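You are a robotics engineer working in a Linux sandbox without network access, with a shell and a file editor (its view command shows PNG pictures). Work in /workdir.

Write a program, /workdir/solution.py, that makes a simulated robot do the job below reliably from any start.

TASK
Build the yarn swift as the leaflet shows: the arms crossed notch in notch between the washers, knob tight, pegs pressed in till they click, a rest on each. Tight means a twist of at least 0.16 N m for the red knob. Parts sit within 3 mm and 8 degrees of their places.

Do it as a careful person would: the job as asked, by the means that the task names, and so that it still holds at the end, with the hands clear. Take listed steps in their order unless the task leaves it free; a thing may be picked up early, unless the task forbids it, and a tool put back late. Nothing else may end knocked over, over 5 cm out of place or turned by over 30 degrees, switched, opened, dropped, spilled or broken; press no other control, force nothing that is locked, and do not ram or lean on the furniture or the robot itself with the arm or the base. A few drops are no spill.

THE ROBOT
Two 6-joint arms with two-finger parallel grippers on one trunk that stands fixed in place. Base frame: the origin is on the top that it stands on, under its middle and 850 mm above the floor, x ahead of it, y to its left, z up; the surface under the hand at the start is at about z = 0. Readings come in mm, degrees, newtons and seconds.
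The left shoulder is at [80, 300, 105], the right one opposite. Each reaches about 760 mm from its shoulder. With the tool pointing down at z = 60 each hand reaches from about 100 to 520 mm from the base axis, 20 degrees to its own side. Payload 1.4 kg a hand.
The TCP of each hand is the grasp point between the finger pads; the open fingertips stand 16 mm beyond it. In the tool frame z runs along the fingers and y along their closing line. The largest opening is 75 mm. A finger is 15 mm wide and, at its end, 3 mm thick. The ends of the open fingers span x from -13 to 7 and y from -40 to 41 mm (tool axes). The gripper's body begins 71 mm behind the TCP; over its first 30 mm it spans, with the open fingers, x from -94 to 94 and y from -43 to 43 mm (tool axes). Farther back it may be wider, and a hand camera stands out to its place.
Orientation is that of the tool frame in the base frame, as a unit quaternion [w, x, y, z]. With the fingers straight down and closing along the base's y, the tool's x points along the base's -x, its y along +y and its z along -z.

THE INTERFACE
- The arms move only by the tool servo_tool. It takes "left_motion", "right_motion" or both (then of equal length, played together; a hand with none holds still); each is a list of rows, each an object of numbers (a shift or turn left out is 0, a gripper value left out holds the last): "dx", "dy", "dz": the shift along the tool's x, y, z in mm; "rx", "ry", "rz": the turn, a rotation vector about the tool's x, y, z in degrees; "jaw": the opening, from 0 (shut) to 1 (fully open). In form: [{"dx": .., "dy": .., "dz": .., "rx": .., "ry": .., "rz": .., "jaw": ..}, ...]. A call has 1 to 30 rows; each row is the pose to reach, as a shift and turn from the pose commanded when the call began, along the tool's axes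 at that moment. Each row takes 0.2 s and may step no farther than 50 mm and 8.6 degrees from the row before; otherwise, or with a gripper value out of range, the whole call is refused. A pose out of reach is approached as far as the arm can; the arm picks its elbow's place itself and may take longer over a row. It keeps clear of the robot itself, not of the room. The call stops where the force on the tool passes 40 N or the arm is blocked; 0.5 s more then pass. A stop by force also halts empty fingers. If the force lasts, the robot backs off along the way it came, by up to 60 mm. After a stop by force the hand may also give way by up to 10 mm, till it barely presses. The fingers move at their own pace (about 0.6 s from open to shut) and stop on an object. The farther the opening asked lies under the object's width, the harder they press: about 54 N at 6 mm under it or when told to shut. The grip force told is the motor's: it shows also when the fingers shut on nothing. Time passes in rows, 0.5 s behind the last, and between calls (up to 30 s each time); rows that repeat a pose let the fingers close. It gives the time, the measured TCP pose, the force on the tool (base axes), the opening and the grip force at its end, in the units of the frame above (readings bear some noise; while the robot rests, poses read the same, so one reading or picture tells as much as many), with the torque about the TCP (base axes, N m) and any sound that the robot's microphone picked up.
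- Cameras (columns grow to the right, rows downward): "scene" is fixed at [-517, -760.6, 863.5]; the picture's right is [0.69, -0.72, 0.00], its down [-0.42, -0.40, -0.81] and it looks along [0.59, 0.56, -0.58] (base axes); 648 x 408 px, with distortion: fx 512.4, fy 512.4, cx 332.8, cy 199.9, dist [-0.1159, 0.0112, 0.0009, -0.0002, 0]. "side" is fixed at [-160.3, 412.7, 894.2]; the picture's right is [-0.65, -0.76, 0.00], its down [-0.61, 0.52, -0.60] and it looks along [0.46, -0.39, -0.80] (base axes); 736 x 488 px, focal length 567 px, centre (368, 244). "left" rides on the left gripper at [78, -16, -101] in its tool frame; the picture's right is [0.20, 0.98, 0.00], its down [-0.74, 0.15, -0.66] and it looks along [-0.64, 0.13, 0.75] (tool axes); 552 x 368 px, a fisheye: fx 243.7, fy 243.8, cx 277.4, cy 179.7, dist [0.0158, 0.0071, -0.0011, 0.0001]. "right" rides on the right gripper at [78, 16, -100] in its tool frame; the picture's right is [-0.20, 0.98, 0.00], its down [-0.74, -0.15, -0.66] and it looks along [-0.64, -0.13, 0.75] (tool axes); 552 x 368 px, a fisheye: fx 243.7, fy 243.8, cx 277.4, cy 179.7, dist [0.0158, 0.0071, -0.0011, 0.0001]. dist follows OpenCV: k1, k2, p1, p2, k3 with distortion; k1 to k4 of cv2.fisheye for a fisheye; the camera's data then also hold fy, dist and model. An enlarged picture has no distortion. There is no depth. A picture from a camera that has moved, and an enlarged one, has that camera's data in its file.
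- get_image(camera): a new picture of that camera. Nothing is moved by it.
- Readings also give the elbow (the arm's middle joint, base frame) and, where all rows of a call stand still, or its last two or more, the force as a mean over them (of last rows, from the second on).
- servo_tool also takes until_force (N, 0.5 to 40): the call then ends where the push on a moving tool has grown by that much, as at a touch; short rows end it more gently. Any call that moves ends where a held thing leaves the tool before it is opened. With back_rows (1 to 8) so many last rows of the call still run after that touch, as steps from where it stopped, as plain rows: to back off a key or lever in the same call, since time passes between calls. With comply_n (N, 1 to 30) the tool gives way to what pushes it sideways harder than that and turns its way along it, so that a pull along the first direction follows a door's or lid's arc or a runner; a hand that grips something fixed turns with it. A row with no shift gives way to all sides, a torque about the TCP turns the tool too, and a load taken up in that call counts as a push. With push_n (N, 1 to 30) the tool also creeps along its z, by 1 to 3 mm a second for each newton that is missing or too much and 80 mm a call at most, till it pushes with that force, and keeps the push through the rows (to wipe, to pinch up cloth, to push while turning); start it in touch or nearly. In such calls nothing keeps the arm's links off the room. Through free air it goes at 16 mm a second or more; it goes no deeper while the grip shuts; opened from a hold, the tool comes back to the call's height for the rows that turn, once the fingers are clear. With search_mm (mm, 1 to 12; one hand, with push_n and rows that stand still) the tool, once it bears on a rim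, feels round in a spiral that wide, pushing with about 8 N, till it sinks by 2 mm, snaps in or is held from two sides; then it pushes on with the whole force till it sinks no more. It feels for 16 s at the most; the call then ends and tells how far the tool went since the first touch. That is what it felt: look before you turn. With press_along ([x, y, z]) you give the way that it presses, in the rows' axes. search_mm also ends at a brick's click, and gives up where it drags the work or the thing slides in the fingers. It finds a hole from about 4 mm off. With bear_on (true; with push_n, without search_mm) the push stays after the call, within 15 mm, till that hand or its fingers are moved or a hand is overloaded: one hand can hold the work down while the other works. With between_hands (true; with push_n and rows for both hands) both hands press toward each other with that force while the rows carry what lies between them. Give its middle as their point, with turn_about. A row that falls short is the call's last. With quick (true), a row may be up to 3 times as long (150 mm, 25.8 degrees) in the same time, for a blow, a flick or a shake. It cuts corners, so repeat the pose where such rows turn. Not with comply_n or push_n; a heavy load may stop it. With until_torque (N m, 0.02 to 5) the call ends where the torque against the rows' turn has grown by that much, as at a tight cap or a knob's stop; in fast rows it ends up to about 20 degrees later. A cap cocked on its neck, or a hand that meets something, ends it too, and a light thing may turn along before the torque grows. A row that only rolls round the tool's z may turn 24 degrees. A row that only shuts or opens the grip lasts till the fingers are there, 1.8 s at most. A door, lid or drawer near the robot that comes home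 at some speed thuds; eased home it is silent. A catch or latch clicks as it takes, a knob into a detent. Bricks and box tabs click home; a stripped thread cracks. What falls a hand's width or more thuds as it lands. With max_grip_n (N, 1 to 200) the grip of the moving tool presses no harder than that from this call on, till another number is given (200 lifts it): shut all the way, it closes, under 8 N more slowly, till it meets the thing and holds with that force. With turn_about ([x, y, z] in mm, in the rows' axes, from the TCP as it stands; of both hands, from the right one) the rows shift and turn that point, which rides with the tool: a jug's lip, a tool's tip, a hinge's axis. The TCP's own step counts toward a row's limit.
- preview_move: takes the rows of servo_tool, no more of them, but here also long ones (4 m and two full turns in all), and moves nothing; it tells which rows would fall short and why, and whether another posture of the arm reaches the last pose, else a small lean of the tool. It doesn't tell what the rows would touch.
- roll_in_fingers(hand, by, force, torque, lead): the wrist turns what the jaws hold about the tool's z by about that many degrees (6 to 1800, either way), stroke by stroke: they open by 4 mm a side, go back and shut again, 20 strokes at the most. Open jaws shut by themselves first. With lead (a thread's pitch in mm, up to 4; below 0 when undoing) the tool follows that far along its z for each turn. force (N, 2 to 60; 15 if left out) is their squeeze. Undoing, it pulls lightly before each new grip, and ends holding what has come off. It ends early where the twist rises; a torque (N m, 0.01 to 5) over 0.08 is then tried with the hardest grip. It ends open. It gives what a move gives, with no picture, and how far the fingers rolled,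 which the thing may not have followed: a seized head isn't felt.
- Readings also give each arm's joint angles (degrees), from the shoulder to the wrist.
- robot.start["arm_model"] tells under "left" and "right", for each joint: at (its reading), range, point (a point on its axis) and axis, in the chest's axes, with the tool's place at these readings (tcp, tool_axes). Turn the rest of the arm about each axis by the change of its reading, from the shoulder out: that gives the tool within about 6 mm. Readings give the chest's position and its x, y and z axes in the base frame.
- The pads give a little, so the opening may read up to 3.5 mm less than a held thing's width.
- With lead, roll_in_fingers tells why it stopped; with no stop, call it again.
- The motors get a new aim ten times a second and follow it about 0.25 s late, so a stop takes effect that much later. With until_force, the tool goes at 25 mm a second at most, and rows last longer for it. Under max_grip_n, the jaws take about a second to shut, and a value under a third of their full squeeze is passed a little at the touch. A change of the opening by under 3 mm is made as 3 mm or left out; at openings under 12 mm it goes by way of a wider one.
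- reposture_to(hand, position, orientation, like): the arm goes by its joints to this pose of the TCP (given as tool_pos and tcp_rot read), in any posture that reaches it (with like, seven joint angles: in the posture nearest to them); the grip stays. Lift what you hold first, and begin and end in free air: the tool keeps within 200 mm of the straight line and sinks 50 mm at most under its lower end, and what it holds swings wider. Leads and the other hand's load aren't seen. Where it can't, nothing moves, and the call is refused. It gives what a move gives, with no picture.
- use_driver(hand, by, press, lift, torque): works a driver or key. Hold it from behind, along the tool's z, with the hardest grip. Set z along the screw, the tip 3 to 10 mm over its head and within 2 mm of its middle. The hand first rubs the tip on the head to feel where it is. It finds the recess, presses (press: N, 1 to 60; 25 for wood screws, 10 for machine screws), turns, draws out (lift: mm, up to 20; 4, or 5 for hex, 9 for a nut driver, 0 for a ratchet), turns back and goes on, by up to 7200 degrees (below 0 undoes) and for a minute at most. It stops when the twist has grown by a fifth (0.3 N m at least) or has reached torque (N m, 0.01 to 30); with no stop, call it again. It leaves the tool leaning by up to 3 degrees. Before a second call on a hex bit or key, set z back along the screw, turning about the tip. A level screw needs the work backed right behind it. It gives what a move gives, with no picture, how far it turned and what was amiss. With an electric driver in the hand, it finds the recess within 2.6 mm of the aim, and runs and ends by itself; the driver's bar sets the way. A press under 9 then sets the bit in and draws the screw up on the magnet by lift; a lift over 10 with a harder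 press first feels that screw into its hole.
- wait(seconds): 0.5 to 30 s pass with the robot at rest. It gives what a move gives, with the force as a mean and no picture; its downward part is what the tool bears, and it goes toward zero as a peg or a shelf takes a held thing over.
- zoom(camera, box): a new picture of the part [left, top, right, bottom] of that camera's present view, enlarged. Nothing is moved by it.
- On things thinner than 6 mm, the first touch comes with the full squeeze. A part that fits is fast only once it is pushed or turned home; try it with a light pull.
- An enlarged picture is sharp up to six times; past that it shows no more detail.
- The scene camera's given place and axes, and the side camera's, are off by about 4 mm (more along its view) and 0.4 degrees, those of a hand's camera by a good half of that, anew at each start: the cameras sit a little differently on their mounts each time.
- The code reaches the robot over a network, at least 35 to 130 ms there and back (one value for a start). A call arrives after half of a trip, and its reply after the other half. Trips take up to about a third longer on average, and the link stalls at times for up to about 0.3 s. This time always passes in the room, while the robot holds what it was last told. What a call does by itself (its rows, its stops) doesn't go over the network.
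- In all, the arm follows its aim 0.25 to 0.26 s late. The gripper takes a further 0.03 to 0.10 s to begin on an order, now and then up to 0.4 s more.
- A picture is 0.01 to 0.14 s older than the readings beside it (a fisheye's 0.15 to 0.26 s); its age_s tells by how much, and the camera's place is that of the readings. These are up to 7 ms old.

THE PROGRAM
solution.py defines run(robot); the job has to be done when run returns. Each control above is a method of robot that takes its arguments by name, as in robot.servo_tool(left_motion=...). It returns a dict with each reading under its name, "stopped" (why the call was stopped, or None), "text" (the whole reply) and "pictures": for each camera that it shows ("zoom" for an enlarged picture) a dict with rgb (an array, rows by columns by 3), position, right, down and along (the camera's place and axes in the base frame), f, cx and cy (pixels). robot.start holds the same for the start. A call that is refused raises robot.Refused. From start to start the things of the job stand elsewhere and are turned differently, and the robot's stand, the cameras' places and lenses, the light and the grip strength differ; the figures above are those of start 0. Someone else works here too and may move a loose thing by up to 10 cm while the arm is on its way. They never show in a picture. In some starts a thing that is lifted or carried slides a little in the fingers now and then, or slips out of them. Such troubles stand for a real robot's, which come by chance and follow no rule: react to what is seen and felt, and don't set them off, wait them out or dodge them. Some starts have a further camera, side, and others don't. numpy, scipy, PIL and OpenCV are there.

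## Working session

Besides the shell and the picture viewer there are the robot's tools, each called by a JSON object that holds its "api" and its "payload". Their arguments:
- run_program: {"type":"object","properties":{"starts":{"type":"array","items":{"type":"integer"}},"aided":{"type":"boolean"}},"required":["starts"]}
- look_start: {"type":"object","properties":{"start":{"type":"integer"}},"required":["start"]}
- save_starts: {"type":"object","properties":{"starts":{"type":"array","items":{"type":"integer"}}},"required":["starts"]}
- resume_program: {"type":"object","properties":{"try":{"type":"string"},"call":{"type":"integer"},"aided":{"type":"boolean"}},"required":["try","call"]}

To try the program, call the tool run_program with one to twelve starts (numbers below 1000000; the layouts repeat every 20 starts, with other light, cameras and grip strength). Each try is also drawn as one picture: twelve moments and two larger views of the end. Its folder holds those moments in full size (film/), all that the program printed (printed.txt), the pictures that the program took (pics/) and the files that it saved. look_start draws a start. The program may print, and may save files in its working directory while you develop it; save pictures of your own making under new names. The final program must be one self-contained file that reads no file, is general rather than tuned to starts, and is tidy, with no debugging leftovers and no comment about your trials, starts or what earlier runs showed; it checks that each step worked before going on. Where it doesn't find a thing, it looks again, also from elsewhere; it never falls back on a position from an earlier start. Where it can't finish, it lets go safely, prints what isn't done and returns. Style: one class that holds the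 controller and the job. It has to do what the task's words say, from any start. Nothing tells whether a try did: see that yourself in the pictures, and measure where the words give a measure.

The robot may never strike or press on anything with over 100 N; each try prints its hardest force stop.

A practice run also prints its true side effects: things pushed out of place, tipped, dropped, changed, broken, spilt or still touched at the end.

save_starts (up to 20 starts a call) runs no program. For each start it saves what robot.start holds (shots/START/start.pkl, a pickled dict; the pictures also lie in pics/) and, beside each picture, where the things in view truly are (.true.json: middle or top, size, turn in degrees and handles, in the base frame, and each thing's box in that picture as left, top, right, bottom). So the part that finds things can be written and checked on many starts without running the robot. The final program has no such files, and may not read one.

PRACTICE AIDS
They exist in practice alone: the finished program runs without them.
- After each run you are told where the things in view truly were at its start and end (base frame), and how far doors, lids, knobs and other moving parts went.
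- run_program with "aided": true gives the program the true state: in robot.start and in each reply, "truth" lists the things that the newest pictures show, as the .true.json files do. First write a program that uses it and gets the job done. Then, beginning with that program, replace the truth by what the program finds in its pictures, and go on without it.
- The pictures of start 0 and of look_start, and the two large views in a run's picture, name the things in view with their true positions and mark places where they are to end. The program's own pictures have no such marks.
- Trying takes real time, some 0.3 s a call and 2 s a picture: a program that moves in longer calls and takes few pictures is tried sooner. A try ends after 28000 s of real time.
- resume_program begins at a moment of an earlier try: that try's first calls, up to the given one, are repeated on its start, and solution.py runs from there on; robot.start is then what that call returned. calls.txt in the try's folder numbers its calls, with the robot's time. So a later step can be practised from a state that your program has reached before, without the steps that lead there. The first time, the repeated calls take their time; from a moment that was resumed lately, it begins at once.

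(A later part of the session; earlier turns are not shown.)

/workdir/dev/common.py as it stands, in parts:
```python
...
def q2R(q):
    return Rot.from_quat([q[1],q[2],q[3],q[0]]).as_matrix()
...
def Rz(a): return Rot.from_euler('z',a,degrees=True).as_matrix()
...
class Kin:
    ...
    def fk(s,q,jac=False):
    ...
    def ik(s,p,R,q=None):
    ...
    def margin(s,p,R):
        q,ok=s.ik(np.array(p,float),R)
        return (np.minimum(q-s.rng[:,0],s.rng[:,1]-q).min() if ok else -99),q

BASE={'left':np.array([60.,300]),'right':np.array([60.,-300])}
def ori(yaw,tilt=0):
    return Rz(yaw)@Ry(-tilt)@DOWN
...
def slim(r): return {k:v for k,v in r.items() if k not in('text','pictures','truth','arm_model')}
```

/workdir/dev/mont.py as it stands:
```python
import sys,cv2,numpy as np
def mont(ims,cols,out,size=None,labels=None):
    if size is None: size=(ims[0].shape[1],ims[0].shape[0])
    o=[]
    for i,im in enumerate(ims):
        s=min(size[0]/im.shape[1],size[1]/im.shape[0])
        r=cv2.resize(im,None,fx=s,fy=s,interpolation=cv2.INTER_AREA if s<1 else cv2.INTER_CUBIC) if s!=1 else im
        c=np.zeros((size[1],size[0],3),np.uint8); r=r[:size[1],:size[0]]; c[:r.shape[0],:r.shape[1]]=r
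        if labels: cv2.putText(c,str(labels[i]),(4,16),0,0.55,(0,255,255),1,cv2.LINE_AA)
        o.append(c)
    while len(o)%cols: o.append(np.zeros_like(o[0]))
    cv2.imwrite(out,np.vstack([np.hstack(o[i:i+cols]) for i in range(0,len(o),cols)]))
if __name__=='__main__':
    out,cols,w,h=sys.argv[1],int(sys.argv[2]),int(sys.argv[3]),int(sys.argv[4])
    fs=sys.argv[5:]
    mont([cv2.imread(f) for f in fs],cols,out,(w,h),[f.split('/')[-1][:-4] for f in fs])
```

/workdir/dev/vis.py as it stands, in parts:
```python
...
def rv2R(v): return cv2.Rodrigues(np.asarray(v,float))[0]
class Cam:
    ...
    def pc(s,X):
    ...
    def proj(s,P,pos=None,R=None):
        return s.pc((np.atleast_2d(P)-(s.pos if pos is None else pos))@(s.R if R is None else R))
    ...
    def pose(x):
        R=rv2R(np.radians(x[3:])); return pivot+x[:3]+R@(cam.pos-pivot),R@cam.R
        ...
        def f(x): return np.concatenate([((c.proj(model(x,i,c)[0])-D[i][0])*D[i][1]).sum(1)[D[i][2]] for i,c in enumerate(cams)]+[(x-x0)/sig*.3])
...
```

```bash
cd /workdir
cat > dev/exp.py <<'EOF'
class Exp(Ctl):
    def __init__(s,robot):
        super().__init__(robot); s.K={h:Kin(pickle.loads(ARM),h) for h in BASE} if 'arm_model' not in robot.start else {h:Kin(robot.start,h) for h in BASE}
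        s.tr=robot.start.get('truth')
    def say(s,r,tag=''):
        s.last=r
        ex={k:v for k,v in slim(r).items() if not any(k.endswith(e) for e in('_pos','_rot','_force','_torque','_width','angles','elbow','axes','position','z of')) and k!='t' and v is not None}
        print(tag,'t',r.get('t'),ex,*[(h[0],r[h+'_tool_pos'],r[h+'_force'],r[h+'_ft_torque'],r[h+'_width'],r[h+'_grasp_force']) for h in BASE if h==s.h])
        return r
    def things(s,name,cam='side'):
        r=s.r.get_image(camera=cam); return [o for o in r['truth']['things'] if name in o['name']]
    def near(s,name,p,cam='side'):
        o=min(s.things(name,cam),key=lambda o:np.linalg.norm(np.array(o['centre'])-p)); print('   truth',o['name'],o['centre'],o['yaw'],o['tilt']); return o
    def rel(s,h,d,n=None,R=None,jaw=None,hold=0,tag='rel',**kw):
        s.h=h; p0,R0=s.cmd[h]; d=np.array(d,float); R=R0 if R is None else R
        rows=s.rows(h,p0+d,R,jaw,step=30 if n is None else np.linalg.norm(d)/n+1e-6,hold=hold)
        r=s.r.servo_tool(**{h+'_motion':rows},**kw); s.say(r,tag)
        s.cmd[h]=(p0+d,R) if not r['stopped'] and not kw.get('push_n') else s.pose(h)
        return r
    def to(s,h,p,R,jaw=None,**kw):
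        m,q=s.K[h].margin(p,R)
        if m<0: print('!!! margin',m,p)
        return s.rel(h,np.array(p)-s.cmd[h][0],R=R,jaw=jaw,tag='to %s'%np.round(p,1),**kw)
    def fine(s,h,p,R,tol=.7,tries=4):
        K=s.K[h]; s.h=h; p=np.array(p,float)
        qd=K.ik(p,R)[0]; up=K.ik(p+[0,0,8],R,qd)[0]-qd
        sg=np.where(up>=0,1,-1); back=up+sg*np.array([1,1.7,1.7,1.7,1.7,1.4])
        off=-sg*np.array([.36,.8,.65,.65,.73,.55])
        for i in range(tries):
            qs=[qd+off+back*a for a in(.5,1,1,.83,.66,.5,.37,.24,.13,.06,0,0)]
            rows=[s.rows(h,*K.fk(q),step=999,astep=99)[0] for q in qs]
            r=s.r.servo_tool(**{h+'_motion':rows}); s.last=r; s.cmd[h]=K.fk(qs[-1])
            pm,Rm=s.pose(h); e=pm-p; print('   fine',np.round(e,1),np.round(Rot.from_matrix(Rm@R.T).as_rotvec(degrees=True),1))
            if np.linalg.norm(e[:2])<tol and abs(e[2])<1: break
            off+=(qd-K.ik(pm,Rm,qd)[0])*(1 if i==0 else .6)
    def zoom(s,cam,P,rad):
        im=s.r.get_image(camera=cam)['pictures'][cam] if cam in BASE else s.r.start['pictures'][cam] if cam in s.r.start.get('pictures',{}) else s.r.get_image(camera=cam)['pictures'][cam]
        C=Cam(im); u=C.proj(P)[0]; r=rad*C.f[0]/np.linalg.norm(C.pos-P); H,W=im['rgb'].shape[:2]
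        return s.r.zoom(camera=cam,box=[int(max(0,u[0]-r)),int(max(0,u[1]-r)),int(min(W,u[0]+r)),int(min(H,u[1]+r))])['pictures']['zoom']
    def align(s,h,name,goal,R,n=3,cam='side'):
        for i in range(n):
            o=s.near(name,s.pose(h)[0],cam); e=np.array(goal)-o['centre']
            if np.abs(e).max()<.6: break
            s.fine(h,s.pose(h)[0]+e,R)
EOF
cat > dev/mk.sh <<'EOF'
#!/bin/bash
# build an experiment: stdin = run()
cd /workdir
{ cat dev/common.py; sed 's/^from common import \*//' dev/vis.py; python3 -c "
import pickle
s=pickle.load(open('shots/${1:-0}/start.pkl','rb')); print('ARM=',pickle.dumps({k:s[k] for k in('arm_model','chest position')}))"; cat dev/exp.py; cat; } > solution.py
EOF
chmod +x dev/mk.sh; dev/mk.sh <<'EOF'
def run(robot):
    c=Exp(robot); h='left'; S=np.array([285,-20.])
    c.to(h,[300,290,120],ori(0,10))
    for j in (1,.5,0):
        c.rel(h,[0,0,0],jaw=j,hold=3); robot.zoom(camera=h,box=[190,90,370,200] if j else [240,110,320,190])
    c.zoom('scene',c.pose(h)[0],60)
    # washer
    R=ori(0,20); c.to(h,[254,288,70],R,jaw=.65); c.fine(h,[254-5,288+1,8+1.5+17+2.5],R)
    c.zoom(h,[254,288,13],40); c.zoom('scene',[254,288,13],40)
    c.rel(h,[0,0,0],jaw=0,hold=3,max_grip_n=30); c.near('washer',[254,288,13],h)
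    c.rel(h,[0,0,60]); c.zoom(h,c.pose(h)[0]-[0,0,13],30)
    R=ori(-55,20); c.to(h,[270,150,150],ori(-35,20)); c.to(h,[285,-20,140],R)
    c.align(h,'washer',[285,-20,110],R,cam=h)
    c.zoom(h,[285,-20,100],45); c.zoom('scene',[285,-20,100],45)
    for i in range(5):
        c.rel(h,[0,0,-10],n=5,until_force=8); c.near('washer',[285,-20,100],h)
    c.rel(h,[0,0,0],jaw=.65,hold=2); c.rel(h,[0,0,70]); c.near('washer',[285,-20,100],h); c.near('base',[285,-20,100],h)
    # dark
    c.to(h,[270,150,150],ori(-60,20)); R=ori(-90,25); c.to(h,[320,285-25,80],R); c.fine(h,[321,285-25+3,8+3+17+2.5],R)
    c.rel(h,[0,0,0],jaw=0,hold=3,max_grip_n=200); c.rel(h,[0,0,50]); c.near('dark',[320,285,60],h)
    c.rel(h,[0,0,60]); R=ori(-100,25); c.to(h,[281,-45,140],R)
    c.align(h,'dark',[285,-20,114],R,cam=h)
    c.zoom(h,[285,-20,100],45); c.zoom('scene',[285,-20,100],60)
    for i in range(5):
        c.rel(h,[0,0,-9.5],n=5,until_force=8); c.near('dark',[285,-20,100],h)
    c.rel(h,[0,0,0],jaw=.65,hold=2); c.rel(h,[0,0,70]); o=c.near('dark',[285,-20,100],h); c.near('base',[285,-20,100],h)
    # pale
    c.to(h,[300,150,150],ori(-70,25)); R=ori(-90,25); c.to(h,[395,285-25,80],R); c.fine(h,[396,285-25+3,8+3+17+2.5],R)
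    c.rel(h,[0,0,0],jaw=0,hold=3,max_grip_n=200); c.rel(h,[0,0,50]); c.near('pale',[395,285,60],h)
    c.rel(h,[-30,-30,60]); c.to(h,[320,100,140],ori(-50,25)); R=ori(o['yaw']+90,25); c.to(h,[310,-24,140],R)
    o2=c.near('pale',[285,-20,100],h); R=Rz(o['yaw']+90-o2['yaw'])@R
    c.align(h,'pale',[285,-20,114],R,cam=h)
    c.zoom(h,[285,-20,100],45); c.zoom('scene',[285,-20,100],60)
    for i in range(5):
        c.rel(h,[0,0,-9.5],n=5,until_force=8); c.near('pale',[285,-20,100],h)
    c.rel(h,[0,0,0],jaw=.65,hold=2); c.rel(h,[0,0,70]); c.near('pale',[285,-20,100],h); c.near('dark',[285,-20,100],h); c.near('base',[285,-20,100],h)
    c.zoom('scene',[285,-20,70],100)
EOF
```

```text
(no output)
```

{"api": "run_program", "payload": {"starts": [0], "aided": true}}

```text
start 0: the program crashed; ended at 14 s after 18 calls; force stops 0; side effects: none; picture: runs/007_start0/film.png
truly, at the start (base frame, mm): swift base middle [285.0, -20.0, 50.0], turned 0.0 degrees; dark swift arm middle [320.0, 285.0, 17.0], turned -90.0 degrees; nylon washer middle [251.0, 373.0, 13.0], turned -90.0 degrees; yarn rest middle [265.0, -226.0, 16.0], turned -90.0 degrees; yarn rest middle [265.0, -290.0, 16.0], turned -90.0 degrees; pale swift arm middle [395.0, 285.0, 17.0], turned -90.0 degrees; nylon washer middle [254.0, 288.0, 13.0], turned -18.0 degrees; yarn rest middle [265.0, -354.0, 16.0], turned -90.0 degrees; yarn rest middle [258.0, -409.0, 16.0], turned -15.0 degrees; swift peg middle [345.0, -226.0, 67.0], turned -90.0 degrees; swift peg middle [345.0, -290.0, 67.0], turned -90.0 degrees; swift peg middle [345.0, -354.0, 67.0], turned -90.0 degrees; swift peg middle [345.0, -418.0, 67.0], turned -90.0 degrees; red knob middle [235.0, 195.0, 20.0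], turned -90.0 degrees; peg board middle [305.0, -322.0, 14.0], turned -90.0 degrees; arm board middle [305.0, 285.0, 4.0], turned -90.0 degrees
truly, at the end (base frame, mm): swift base middle [285.0, -20.0, 50.0], turned 0.0 degrees; dark swift arm middle [320.0, 285.0, 17.0], turned -90.0 degrees; nylon washer middle [251.0, 373.0, 13.0], turned -90.0 degrees; yarn rest middle [265.0, -226.0, 16.0], turned -90.0 degrees; yarn rest middle [265.0, -290.0, 16.0], turned -90.0 degrees; pale swift arm middle [395.0, 285.0, 17.0], turned -90.0 degrees; nylon washer middle [254.0, 288.0, 13.0], turned -18.0 degrees; yarn rest middle [265.0, -354.0, 16.0], turned -90.0 degrees; yarn rest middle [258.0, -409.0, 16.0], turned -15.0 degrees; swift peg middle [345.0, -226.0, 67.0], turned -90.0 degrees; swift peg middle [345.0, -290.0, 67.0], turned -90.0 degrees; swift peg middle [345.0, -354.0, 67.0], turned -90.0 degrees; swift peg middle [345.0, -418.0, 67.0], turned -90.0 degrees; red knob middle [235.0, 195.0, 20.0], turned -90.0 degrees; arm board middle [305.0, 285.0, 4.0], turned -90.0 degrees; peg board middle [305.0, -322.0, 14.0], turned -90.0 degrees
to [300 290 120] t 1.4 {} ('l', [297.8, 290.5, 122.6], [1.8, 0.9, 1.9], [-0.05, 0.02, -0.04], 75.0, 0.1)
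rel t 2.8 {'left_mean force': [3.54, 1.33, 2.18], 'right_mean force': [-0.06, -0.03, 0.03]} ('l', [300.5, 290.5, 120.9], [2.6, 0.9, 2.7], [-0.03, 0.07, -0.06], 75.0, 0.1)
rel t 4.6 {'left_mean force': [3.54, 1.24, 2.16], 'right_mean force': [0.15, -0.08, -0.15]} ('l', [300.7, 290.6, 120.6], [3.7, 0.6, 1.8], [-0.04, 0.06, -0.02], 38.1, 0.2)
rel t 6.3 {'left_mean force': [3.49, 0.59, 2.08], 'right_mean force': [0.12, -0.03, 0.26]} ('l', [300.5, 290.4, 120.6], [3.7, -0.1, 2.0], [0.0, 0.01, 0.03], 0.0, 41.7)
to [254 288  70] t 7.8 {} ('l', [246.8, 287.3, 71.5], [1.3, 1.0, 2.2], [-0.04, 0.06, -0.03], 48.4, 0.0)
   fine [ 0.1 -1.9 26.6] [-0.4  1.1 -0.3]
   fine [ 3.  -2.1 26.5] [-0.3  0.4 -0.2]
   fine [ 3.1 -2.1 26.5] [-0.3  0.4 -0.2]
   fine [ 3.  -2.1 26.4] [-0.3  0.4 -0.2]
rel t 14.3 {'left_mean force': [1.93, -0.2, 1.83], 'right_mean force': [0.05, -0.19, 0.08]} ('l', [252.2, 287.2, 55.1], [0.7, 0.1, 2.0], [0.01, 0.07, 0.01], 0.0, 42.0)
Traceback (most recent call last):
  File "solution.py", line 209, in run
    c.rel(h,[0,0,0],jaw=0,hold=3,max_grip_n=30); c.near('washer',[254,288,13],h)
                                                 ~~~~~~^^^^^^^^^^^^^^^^^^^^^^^^^
  File "solution.py", line 168, in near
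    o=min(s.things(name,cam),key=lambda o:np.linalg.norm(np.array(o['centre'])-p)); print('   truth',o['name'],o['centre'],o['yaw'],o['tilt']); return o
          ~~~~~~~~^^^^^^^^^^
  File "solution.py", line 166, in things
    r=s.r.get_image(camera=cam); return [o for o in r['truth']['things'] if name in o['name']]
                                                    ~~~~~~~~~~^^^^^^^^^^
TypeError: list indices must be integers or slices, not str
```

```bash
cd /workdir; d=$(ls -d runs/* | tail -1); cat $d/printed.txt | cut -c1-230; python3 dev/mont.py /tmp/a.png 4 450 400 $d/pics/*zoom.png
```

```text
to [300 290 120] t 1.4 {} ('l', [297.8, 290.5, 122.6], [1.8, 0.9, 1.9], [-0.05, 0.02, -0.04], 75.0, 0.1)
rel t 2.8 {'left_mean force': [3.54, 1.33, 2.18], 'right_mean force': [-0.06, -0.03, 0.03]} ('l', [300.5, 290.5, 120.9], [2.6, 0.9, 2.7], [-0.03, 0.07, -0.06], 75.0, 0.1)
rel t 4.6 {'left_mean force': [3.54, 1.24, 2.16], 'right_mean force': [0.15, -0.08, -0.15]} ('l', [300.7, 290.6, 120.6], [3.7, 0.6, 1.8], [-0.04, 0.06, -0.02], 38.1, 0.2)
rel t 6.3 {'left_mean force': [3.49, 0.59, 2.08], 'right_mean force': [0.12, -0.03, 0.26]} ('l', [300.5, 290.4, 120.6], [3.7, -0.1, 2.0], [0.0, 0.01, 0.03], 0.0, 41.7)
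to [254 288  70] t 7.8 {} ('l', [246.8, 287.3, 71.5], [1.3, 1.0, 2.2], [-0.04, 0.06, -0.03], 48.4, 0.0)
   fine [ 0.1 -1.9 26.6] [-0.4  1.1 -0.3]
   fine [ 3.  -2.1 26.5] [-0.3  0.4 -0.2]
   fine [ 3.1 -2.1 26.5] [-0.3  0.4 -0.2]
   fine [ 3.  -2.1 26.4] [-0.3  0.4 -0.2]
rel t 14.3 {'left_mean force': [1.93, -0.2, 1.83], 'right_mean force': [0.05, -0.19, 0.08]} ('l', [252.2, 287.2, 55.1], [0.7, 0.1, 2.0], [0.01, 0.07, 0.01], 0.0, 42.0)
Traceback (most recent call last):
  File "solution.py", line 209, in run
    c.rel(h,[0,0,0],jaw=0,hold=3,max_grip_n=30); c.near('washer',[254,288,13],h)
                                                 ~~~~~~^^^^^^^^^^^^^^^^^^^^^^^^^
  File "solution.py", line 168, in near
    o=min(s.things(name,cam),key=lambda o:np.linalg.norm(np.array(o['centre'])-p)); print('   truth',o['name'],o['centre'],o['yaw'],o['tilt']); return o
          ~~~~~~~~^^^^^^^^^^
  File "solution.py", line 166, in things
    r=s.r.get_image(camera=cam); return [o for o in r['truth']['things'] if name in o['name']]
                                                    ~~~~~~~~~~^^^^^^^^^^
TypeError: list indices must be integers or slices, not str
```

View /tmp/a.png

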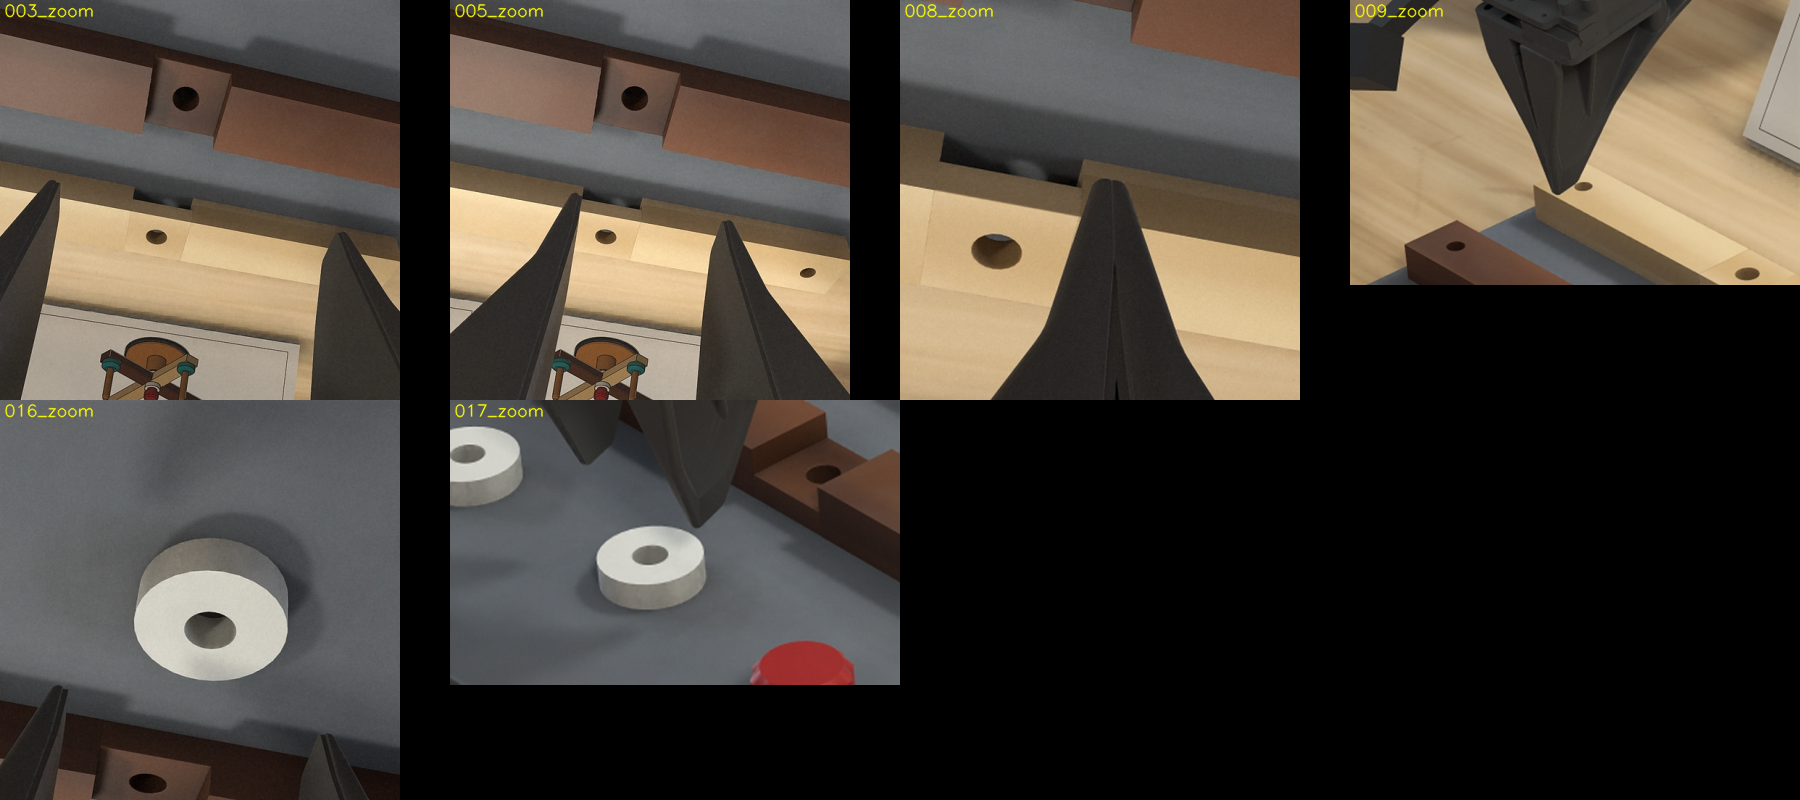

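```bash
cd /workdir; cat > /tmp/t.py <<'EOF'
import sys,json; sys.path.insert(0,'/workdir/dev')
from vis import *
np.set_printoptions(precision=2,suppress=True,linewidth=220)
def load(f):
    p=json.load(open(f+'.json')); p['rgb']=cv2.imread(f+'.png')[...,::-1]; return Cam(p)
st=pickle.load(open('/workdir/shots/0/start.pkl','rb'))
C=Cam(st['pictures']['left']); Rt=q2R(st['left_tcp_rot']); pt=np.array(st['left_tool_pos'])
Rc=Rt.T@C.R; pc=Rt.T@(C.pos-pt); print(pc,Rc.T)
d='/workdir/runs/007_start0/pics/'
s=552/400
for f,w,pts in (('003_zoom',75,[(54,180),(340-0,232)]),('005_zoom',38.1,[(578-450,193),(725-450,221)]),('008_zoom',0,[(1110-900,180)])):
    c=load(d+f)
    for (u,v),y in zip(pts,(-w/2-.7,w/2+.7)):
        r=Rc@np.r_[(np.array([u,v])*s-c.c)/c.f,1]
        print(f,'on y plane',pc+r*(y-pc[1])/r[1],'on z=16',pc+r*(16-pc[2])/r[2])
# tips over starts
for i in range(20):
    st=pickle.load(open(f'/workdir/shots/{i}/start.pkl','rb')); o=[]
    for h in('left','right'):
        C=Cam(st['pictures'][h]); Rt=q2R(st[h+'_tcp_rot']); pt=np.array(st[h+'_tool_pos'])
        g=cv2.GaussianBlur(C.rgb.astype(float).mean(2),(0,0),.6)
        for y in(-38,38):
            u=C.proj(pt+Rt@[0,y,16])[0]; x0,y0=int(u[0])-14,int(u[1])-12
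            sub=g[y0:y0+30,x0:x0+28]; m=sub<(np.median(sub)+sub.min())/2
            n,lab=cv2.connectedComponents(m.astype(np.uint8)); k=np.bincount(lab[-1][lab[-1]>0]).argmax(); ys,xs=np.nonzero(lab==k)
            o+=[xs[ys<=ys.min()+1].mean()+x0-u[0],ys.min()+y0-u[1]]
    print(i,np.array(o),Rt.T@(C.pos-pt))
EOF
python3 /tmp/t.py; sed -i "s/r\['truth'\]\['things'\]/r['truth']/" dev/exp.py
```

```text
[  78.63  -15.95 -100.13] [[ 0.2   0.98  0.  ]
 [-0.74  0.15 -0.66]
 [-0.64  0.13  0.75]]
003_zoom on y plane [  8.13 -38.2   12.  ] on z=16 [  5.61 -38.99  16.  ]
003_zoom on y plane [10.11 38.2   8.13] on z=16 [ 5.12 42.14 16.  ]
005_zoom on y plane [ -5.55 -19.75  33.8 ] on z=16 [  5.63 -19.24  16.  ]
005_zoom on y plane [10.44 19.75  7.38] on z=16 [ 4.97 22.61 16.  ]
008_zoom on y plane [15.46 -0.7   0.07] on z=16 [ 5.41  1.72 16.  ]
0 [-2.4  -8.57  9.12 -5.02 -7.99 -4.49  0.54 -6.13] [  78.84   15.56 -100.84]
1 [ -0.09 -12.85   6.96 -12.26  -5.54  -4.47   1.79  -7.06] [  77.74   15.76 -101.08]
2 [-0.88 -9.67  2.37 -8.13 -4.75 -5.18  6.38 -6.87] [  78.44   15.46 -101.3 ]
3 [  1.8   -8.39   6.36  -6.77  -8.23  -9.72   2.78 -12.44] [  78.82   16.25 -101.17]
4 [ 2.37 -9.64 11.56 -7.21 -7.68 -6.22  4.57 -9.77] [  78.48   16.8  -101.06]
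5 [ -4.79 -10.28   0.78  -8.9   -6.05  -6.52  -0.17  -9.39] [  78.07   15.61 -101.2 ]
6 [-4.43 -9.56  5.14 -7.76 -2.77 -4.98  4.98 -6.46] [  78.61   16.34 -101.25]
7 [-3.42 -7.35  5.09 -5.82 -8.66 -5.12 -2.81 -6.49] [  77.51   15.35 -101.51]
8 [-2.23 -8.05  0.93 -6.34 -5.19 -4.15  1.79 -6.04] [  78.92   15.95 -101.27]
9 [ -1.91 -10.05   6.    -8.55  -7.35  -4.64   3.66  -7.22] [  78.88   16.5  -101.26]
10 [-4.07 -7.49  1.56 -5.84 -4.67 -3.22 -1.42 -4.58] [  77.69   16.51 -101.15]
11 [ -1.72  -8.14   4.87  -6.23 -11.94  -5.87  -4.48  -8.35] [  78.83   16.45 -101.38]
12 [-7.05 -8.8  -1.68 -7.14 -6.86 -5.51  2.55 -6.95] [  78.6    15.81 -100.93]
13 [-5.08 -9.7   1.72 -7.16 -7.29 -2.92  1.45 -5.23] [  77.41   15.66 -101.33]
14 [ -4.01  -3.47   3.96  -0.88 -10.08  -6.12  -2.06  -7.96] [  78.64   15.66 -101.19]
15 [-1.82 -9.8   7.93 -7.18 -5.67 -4.    1.3  -5.56] [  78.19   17.11 -100.98]
16 [ -0.73  -7.43   6.12  -5.83  -6.37  -7.58   4.16 -10.35] [  78.68   16.3  -101.08]
17 [-1.17 -4.54  5.35 -2.94 -3.32 -4.03  8.18 -6.65] [  77.88   15.51 -101.29]
18 [ -3.67  -9.77   1.6   -8.1   -8.95  -8.66   1.65 -11.04] [  77.81   16.25 -101.07]
19 [ 0.62 -8.71  3.92 -7.07 -3.33 -7.68  5.39 -9.35] [  78.64   16.26 -101.27]
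```

```bash
cd /workdir; dev/mk.sh <<'EOF'
def run(robot):
    c=Exp(robot); h='left'; log=[]
    c.to(h,[250,150,120],ori(-40,10))
    c.to('right',[300,-200,170],ori(20,20)); c.to('right',[300,-30,150],ori(70,55))
    c.to(h,[300,100,100],ori(0,0))
    for j in (1,.66,.33,0):
        c.rel(h,[0,0,0],jaw=j,hold=3); w=c.last['left_width']; p,R=c.pose(h)
        for y in ((-w/2,w/2) if j else (0,)):
            log.append((w,y,p,R,c.zoom(h,p+R@[3,y,12],18)))
    c.zoom('right',p,45)
    c.zoom('side',p,45)
    c.to(h,[300,100,100],ori(-80,0)); c.zoom('right',p,45)
    pickle.dump(log,open('log.pkl','wb'))
EOF
```

```text
(no output)
```

{"api": "run_program", "payload": {"starts": [0]}}

```text
start 0: the program ran to its end; ended at 19 s after 28 calls; force stops 0; side effects: none; picture: runs/008_start0/film.png
truly, at the start (base frame, mm): swift base middle [285.0, -20.0, 50.0], turned 0.0 degrees; dark swift arm middle [320.0, 285.0, 17.0], turned -90.0 degrees; nylon washer middle [251.0, 373.0, 13.0], turned -90.0 degrees; yarn rest middle [265.0, -226.0, 16.0], turned -90.0 degrees; yarn rest middle [265.0, -290.0, 16.0], turned -90.0 degrees; pale swift arm middle [395.0, 285.0, 17.0], turned -90.0 degrees; nylon washer middle [254.0, 288.0, 13.0], turned -18.0 degrees; yarn rest middle [265.0, -354.0, 16.0], turned -90.0 degrees; yarn rest middle [258.0, -409.0, 16.0], turned -15.0 degrees; swift peg middle [345.0, -226.0, 67.0], turned -90.0 degrees; swift peg middle [345.0, -290.0, 67.0], turned -90.0 degrees; swift peg middle [345.0, -354.0, 67.0], turned -90.0 degrees; swift peg middle [345.0, -418.0, 67.0], turned -90.0 degrees; red knob middle [235.0, 195.0, 20.0], turned -90.0 degrees; peg board middle [305.0, -322.0, 14.0], turned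 -90.0 degrees; arm board middle [305.0, 285.0, 4.0], turned -90.0 degrees
truly, at the end (base frame, mm): swift base middle [285.0, -20.0, 50.0], turned 0.0 degrees; dark swift arm middle [320.0, 285.0, 17.0], turned -90.0 degrees; nylon washer middle [251.0, 373.0, 13.0], turned -90.0 degrees; yarn rest middle [265.0, -226.0, 16.0], turned -90.0 degrees; yarn rest middle [265.0, -290.0, 16.0], turned -90.0 degrees; pale swift arm middle [395.0, 285.0, 17.0], turned -90.0 degrees; nylon washer middle [254.0, 288.0, 13.0], turned -18.0 degrees; yarn rest middle [265.0, -354.0, 16.0], turned -90.0 degrees; yarn rest middle [258.0, -409.0, 16.0], turned -15.0 degrees; swift peg middle [345.0, -226.0, 67.0], turned -90.0 degrees; swift peg middle [345.0, -290.0, 67.0], turned -90.0 degrees; swift peg middle [345.0, -354.0, 67.0], turned -90.0 degrees; swift peg middle [345.0, -418.0, 67.0], turned -90.0 degrees; red knob middle [235.0, 195.0, 20.0], turned -90.0 degrees; arm board middle [305.0, 285.0, 4.0], turned -90.0 degrees; yarn swift leaflet middle [600.0, 208.0, 133.0], turned -90.0 degrees
truly, parts that move: parcel scale tare button slides from 0 (shut) to 2 (open) mm: -0 at the start, -0 to -0 on the way, -0 at the end
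to [250 150 120] t 2.0 {} ('l', [251.7, 149.8, 121.7], [2.8, -2.2, 2.0], [0.02, 0.03, -0.05], 75.0, 0.1)
to [ 300 -200  170] t 3.6 {} ('r', [298.5, -198.4, 170.9], [2.2, 0.6, 1.9], [-0.03, 0.02, 0.06], 75.0, 0.0)
to [300 -30 150] t 5.8 {} ('r', [300.9, -38.0, 151.7], [1.1, -0.6, 2.4], [-0.09, 0.09, -0.04], 75.0, 0.0)
to [300 100 100] t 7.7 {} ('l', [299.4, 100.8, 99.4], [-4.0, 1.6, -2.2], [-0.04, 0.0, -0.04], 75.0, 0.0)
rel t 9.2 {'left_mean force': [-3.76, 1.96, -1.71], 'right_mean force': [0.4, -0.57, 2.67]} ('l', [298.5, 100.4, 99.6], [-4.0, 1.9, -1.3], [-0.04, -0.04, -0.02], 75.0, 0.0)
rel t 11.2 {'left_mean force': [-3.83, 1.93, -1.9], 'right_mean force': [0.47, -0.66, 2.38]} ('l', [298.4, 100.4, 99.7], [-4.3, 2.3, -1.7], [-0.04, -0.05, -0.03], 49.9, 0.0)
rel t 13.3 {'left_mean force': [-4.08, 2.1, -2.01], 'right_mean force': [0.13, -0.55, 2.18]} ('l', [298.4, 100.5, 99.8], [-4.0, 3.0, -1.6], [-0.04, -0.03, -0.05], 25.1, 0.0)
rel t 15.3 {'left_mean force': [-3.64, 2.09, -1.52], 'right_mean force': [0.44, -0.57, 2.35]} ('l', [298.5, 100.6, 100.0], [-3.7, 2.4, -1.9], [-0.06, -0.03, -0.02], 0.0, 41.9)
to [300 100 100] t 18.7 {} ('l', [302.4, 99.3, 98.8], [3.4, -3.6, 0.9], [-0.03, -0.01, 0.05], 0.0, 41.5)
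```

```bash
cd /workdir; d=$(ls -d runs/* | tail -1); python3 dev/mont.py /tmp/a.png 4 460 460 $d/pics/*zoom.png
```

```text
(no output)
```

View /tmp/a.png

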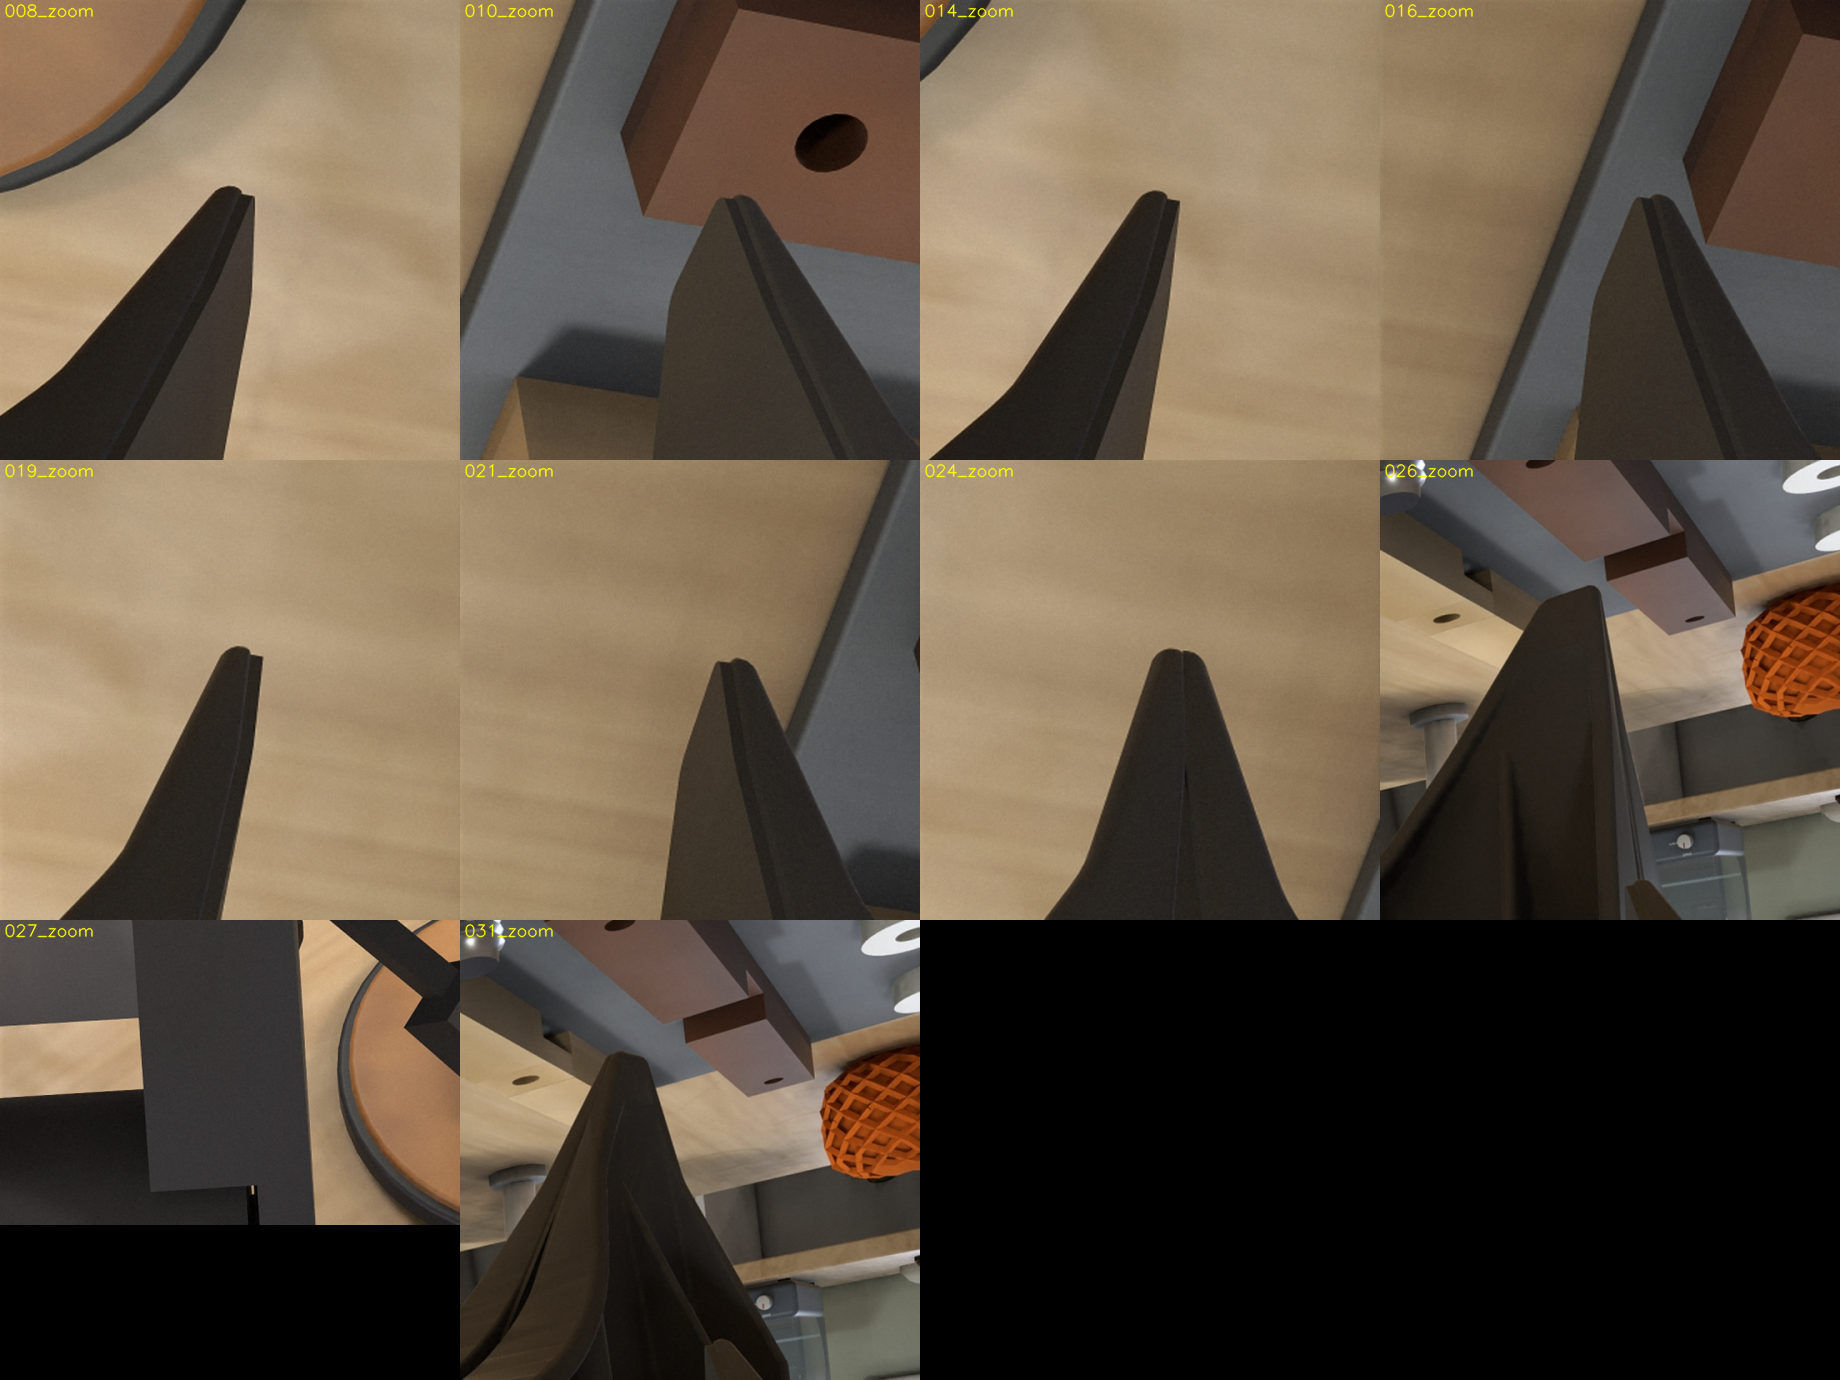

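```bash
cd /workdir; cat > /tmp/t.py <<'EOF'
import sys,json; sys.path.insert(0,'/workdir/dev')
from vis import *
np.set_printoptions(precision=2,suppress=True,linewidth=220)
log=pickle.load(open('/workdir/runs/008_start0/log.pkl','rb'))
tips=[(229,186),(741-460,194),(1156-920,190),(1659-1380,194),(238,646-460),(739-460,658-460)]
pads=[(255,197),(721-460,198),(1180-920,201),(1640-1380,197),(263,657-460),(717-460,662-460)]
for pts in (tips,pads):
  rays=[]
  for (w,y,p,R,z),u in zip(log,pts):
    c=Cam(z); Rc=R.T@c.R; pc=R.T@(c.pos-p); r=Rc@np.r_[(np.array(u)*552/460-c.c)/c.f,1]; rays.append((pc,r/np.linalg.norm(r),y))
  def f(x): return np.concatenate([np.cross(r,np.array([x[0],x[1],x[2]])+rv2R([x[4],0,x[5]])@[0,y+np.sign(y)*x[3],0]-pc) for pc,r,y in rays])
  s=least_squares(f,[5,0,16,0,0,0]); print(s.x,np.degrees(s.x[4:]),np.abs(s.fun).max(),pc)
EOF
python3 /tmp/t.py
```

```text
[ 9.02  0.75 10.2   1.73  0.01  0.01] [0.79 0.63] 0.17584395864590618 [  78.45  -16.19 -100.08]
[ 8.49  0.95 10.05 -0.07  0.01  0.01] [0.39 0.45] 0.1515911641270904 [  78.45  -16.19 -100.08]
```

```bash
cd /workdir; cat >> /tmp/t.py <<'EOF'
w,y,p,R,z=log[1]; c=Cam(z); Rc=R.T@c.R; pc=R.T@(c.pos-p)
for u in [(721,198),(670,300),(663,350),(653,460),(770,325),(825,460)]:
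    r=Rc@np.r_[((np.array(u)-[460,0])*552/460-c.c)/c.f,1]; print(u,pc+r*(38.35-pc[1])/r[1])
EOF
python3 /tmp/t.py
dev/mk.sh <<'EOF'
def run(robot):
    c=Exp(robot); h='left'; S=np.array([285,-20.])
    c.to(h,[300,290,120],ori(-30,10))
    # washer
    R=ori(-60,20); c.to(h,[254,288,70],R,jaw=.65); c.fine(h,np.array([254,288,13.5])-R@[0,0,12],R)
    c.zoom(h,[254,288,13],40); c.zoom('scene',[254,288,13],40)
    c.rel(h,[0,0,0],jaw=0,hold=3,max_grip_n=30); c.near('washer',[254,288,13],h)
    c.rel(h,[0,0,60]); c.zoom(h,c.pose(h)[0]-[0,0,13],30)
    R=ori(-55,20); c.to(h,[270,150,150],ori(-55,20)); c.to(h,[285,-20,140],R)
    c.align(h,'washer',[285,-20,110],R,cam=h)
    c.zoom(h,[285,-20,100],45); c.zoom('scene',[285,-20,100],45)
    for i in range(5):
        c.rel(h,[0,0,-10],n=5,until_force=8); c.near('washer',[285,-20,100],h)
    c.rel(h,[0,0,0],jaw=.65,hold=2); c.rel(h,[0,0,70]); c.near('washer',[285,-20,100],h); c.near('base',[285,-20,100],h)
    # dark
    c.to(h,[270,150,150],ori(-60,20)); R=ori(-90,25); c.to(h,[320,285-25,80],R); c.fine(h,np.array([320,285-28,16])-R@[0,0,10],R)
    c.rel(h,[0,0,0],jaw=0,hold=3,max_grip_n=200); c.rel(h,[0,0,50]); c.near('dark',[320,285,60],h)
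    c.rel(h,[0,0,60]); R=ori(-100,25); c.to(h,[281,-45,140],R)
    c.align(h,'dark',[285,-20,114],R,cam=h)
    c.zoom(h,[285,-20,100],45); c.zoom('scene',[285,-20,100],60)
    for i in range(5):
        c.rel(h,[0,0,-9.5],n=5,until_force=8); c.near('dark',[285,-20,100],h)
    c.rel(h,[0,0,0],jaw=.65,hold=2); c.rel(h,[0,0,70]); o=c.near('dark',[285,-20,100],h); c.near('base',[285,-20,100],h)
    # pale
    c.to(h,[300,150,150],ori(-70,25)); R=ori(-90,25); c.to(h,[395,285-25,80],R); c.fine(h,np.array([395,285-28,16])-R@[0,0,10],R)
    c.rel(h,[0,0,0],jaw=0,hold=3,max_grip_n=200); c.rel(h,[0,0,50]); c.near('pale',[395,285,60],h)
    c.rel(h,[-30,-30,60]); c.to(h,[320,100,140],ori(-50,25)); R=ori(o['yaw']+90,25); c.to(h,[310,-24,140],R)
    o2=c.near('pale',[285,-20,100],h); R=Rz(o['yaw']+90-o2['yaw'])@R
    c.align(h,'pale',[285,-20,114],R,cam=h)
    c.zoom(h,[285,-20,100],45); c.zoom('scene',[285,-20,100],60)
    for i in range(5):
        c.rel(h,[0,0,-9.5],n=5,until_force=8); c.near('pale',[285,-20,100],h)
    c.rel(h,[0,0,0],jaw=.65,hold=2); c.rel(h,[0,0,70]); c.near('pale',[285,-20,100],h); c.near('dark',[285,-20,100],h); c.near('base',[285,-20,100],h)
    c.zoom('scene',[285,-20,70],100)
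EOF
```

```text
[ 9.02  0.75 10.2   1.73  0.01  0.01] [0.79 0.63] 0.17584395864590618 [  78.45  -16.19 -100.08]
[ 8.49  0.95 10.05 -0.07  0.01  0.01] [0.39 0.45] 0.1515911641270904 [  78.45  -16.19 -100.08]
(721, 198) [ 8.29 38.35 10.46]
(670, 300) [-2.72 38.35 10.64]
(663, 350) [-5.86 38.35  7.7 ]
(653, 460) [-11.91  38.35   0.44]
(770, 325) [ 8.53 38.35 -5.69]
(825, 460) [  9.02  38.35 -20.21]
```

{"api": "run_program", "payload": {"starts": [0], "aided": true}}

```text
start 0: the program crashed; ended at 66 s after 52 calls; force stops 0; side effects: none; picture: runs/009_start0/film.png
truly, at the start (base frame, mm): swift base middle [285.0, -20.0, 50.0], turned 0.0 degrees; dark swift arm middle [320.0, 285.0, 17.0], turned -90.0 degrees; nylon washer middle [251.0, 373.0, 13.0], turned -90.0 degrees; yarn rest middle [265.0, -226.0, 16.0], turned -90.0 degrees; yarn rest middle [265.0, -290.0, 16.0], turned -90.0 degrees; pale swift arm middle [395.0, 285.0, 17.0], turned -90.0 degrees; nylon washer middle [254.0, 288.0, 13.0], turned -18.0 degrees; yarn rest middle [265.0, -354.0, 16.0], turned -90.0 degrees; yarn rest middle [258.0, -409.0, 16.0], turned -15.0 degrees; swift peg middle [345.0, -226.0, 67.0], turned -90.0 degrees; swift peg middle [345.0, -290.0, 67.0], turned -90.0 degrees; swift peg middle [345.0, -354.0, 67.0], turned -90.0 degrees; swift peg middle [345.0, -418.0, 67.0], turned -90.0 degrees; red knob middle [235.0, 195.0, 20.0], turned -90.0 degrees; peg board middle [305.0, -322.0, 14.0], turned -90.0 degrees; arm board middle [305.0, 285.0, 4.0], turned -90.0 degrees
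truly, at the end (base frame, mm): swift base middle [285.0, -20.0, 50.0], turned 0.0 degrees; dark swift arm middle [319.0, 282.0, 17.0], turned -90.0 degrees; nylon washer middle [251.0, 373.0, 13.0], turned -90.0 degrees; yarn rest middle [265.0, -226.0, 16.0], turned -90.0 degrees; yarn rest middle [265.0, -290.0, 16.0], turned -90.0 degrees; pale swift arm middle [395.0, 285.0, 17.0], turned -90.0 degrees; nylon washer middle [285.0, -20.0, 55.0], turned -14.0 degrees; yarn rest middle [265.0, -354.0, 16.0], turned -90.0 degrees; yarn rest middle [258.0, -409.0, 16.0], turned -15.0 degrees; swift peg middle [345.0, -226.0, 67.0], turned -90.0 degrees; swift peg middle [345.0, -290.0, 67.0], turned -90.0 degrees; swift peg middle [345.0, -354.0, 67.0], turned -90.0 degrees; swift peg middle [345.0, -418.0, 67.0], turned -90.0 degrees; red knob middle [235.0, 195.0, 20.0], turned -90.0 degrees; peg board middle [305.0, -322.0, 14.0], turned -90.0 degrees; label printer power switch middle [590.0, -260.0, 73.0], turned to -7.0 degrees (shut -7.0, open 7.0)
truly, parts that move: label printer power switch turns from -7 (shut) to 7 (open) degrees: -7 at the start, -7 to -7 on the way, -7 at the end
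8.8], [1.6, -3.3, 1.4], [0.09, 0.0, 0.07], 31.0, 26.4)
   truth nylon washer [285.0, -20.0, 64.0] -14.0 1
rel t 42.6 {'left_mean force': [-0.05, 0.07, -0.08], 'right_mean force': [0.18, 0.11, 0.04]} ('l', [284.7, -14.8, 78.1], [-0.5, 0.6, 0.6], [0.0, -0.01, -0.01], 49.0, 0.0)
rel t 43.8 {} ('l', [288.3, -17.5, 135.9], [0.1, 0.4, -2.6], [-0.02, -0.04, 0.04], 49.0, 0.1)
   truth nylon washer [285.0, -20.0, 55.0] -14.0 0
   truth swift base [285.0, -20.0, 50.0] 0.0 0
to [270 150 150] t 45.9 {} ('l', [274.5, 145.1, 149.2], [2.0, -2.2, 1.8], [-0.07, -0.06, 0.05], 49.0, 0.0)
to [320 260  80] t 47.5 {} ('l', [322.6, 262.3, 82.4], [-0.4, -0.6, 0.3], [0.04, -0.07, 0.05], 49.0, 0.0)
   fine [ 0.3 -0.7  0.3] [ 0.2 -0.2 -0. ]
   fine [-0.3  1.3  0. ] [ 0.2 -0.  -0.1]
   fine [ 0.2  1.  -0.4] [-0.4  0.2 -0.1]
   fine [ 0.7  0.7 -0.1] [ 0.  -0.1  0.1]
rel t 61.2 {'left_mean force': [-0.16, -0.74, 3.81], 'right_mean force': [-0.03, -0.12, 0.07]} ('l', [321.1, 261.7, 24.7], [0.1, 0.3, 4.6], [0.16, -0.03, -0.02], 29.4, 53.4)
rel t 62.3 {} ('l', [318.7, 261.5, 61.3], [-1.7, -0.4, -1.9], [0.07, -0.08, -0.01], 30.1, 0.1)
   truth dark swift arm [319.0, 282.0, 20.0] -90.0 2
rel t 63.2 {'stopped': 'stopped in row 1 (left hand): the held thing left the tool; the commanded pose is now the measured one', 'stopped in row 1 (left hand)': 'the held thing left the tool; the commanded pose is now the measured one'} ('l', [314.0, 261.6, 64.9], [-0.4, 0.1, -2.7], [0.09, -0.07, 0.01], 0.0, 40.1)
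to [281 -45 140] t 66.1 {} ('l', [283.5, -47.0, 142.4], [-2.5, 3.2, -2.2], [-0.07, -0.04, -0.03], 0.0, 39.5)
   truth dark swift arm [319.0, 282.0, 17.0] -90.0 0
Traceback (most recent call last):
  File "solution.py", line 218, in run
    c.align(h,'dark',[285,-20,114],R,cam=h)
    ~~~~~~~^^^^^^^^^^^^^^^^^^^^^^^^^^^^^^^^
  File "solution.py", line 199, in align
    s.fine(h,s.pose(h)[0]+e,R)
    ~~~~~~^^^^^^^^^^^^^^^^^^^^
  File "solution.py", line 187, in fine
    r=s.r.servo_tool(**{h+'_motion':rows}); s.last=r; s.cmd[h]=K.fk(qs[-1])
Refused: row 1 steps farther than a row can; nothing moved
```

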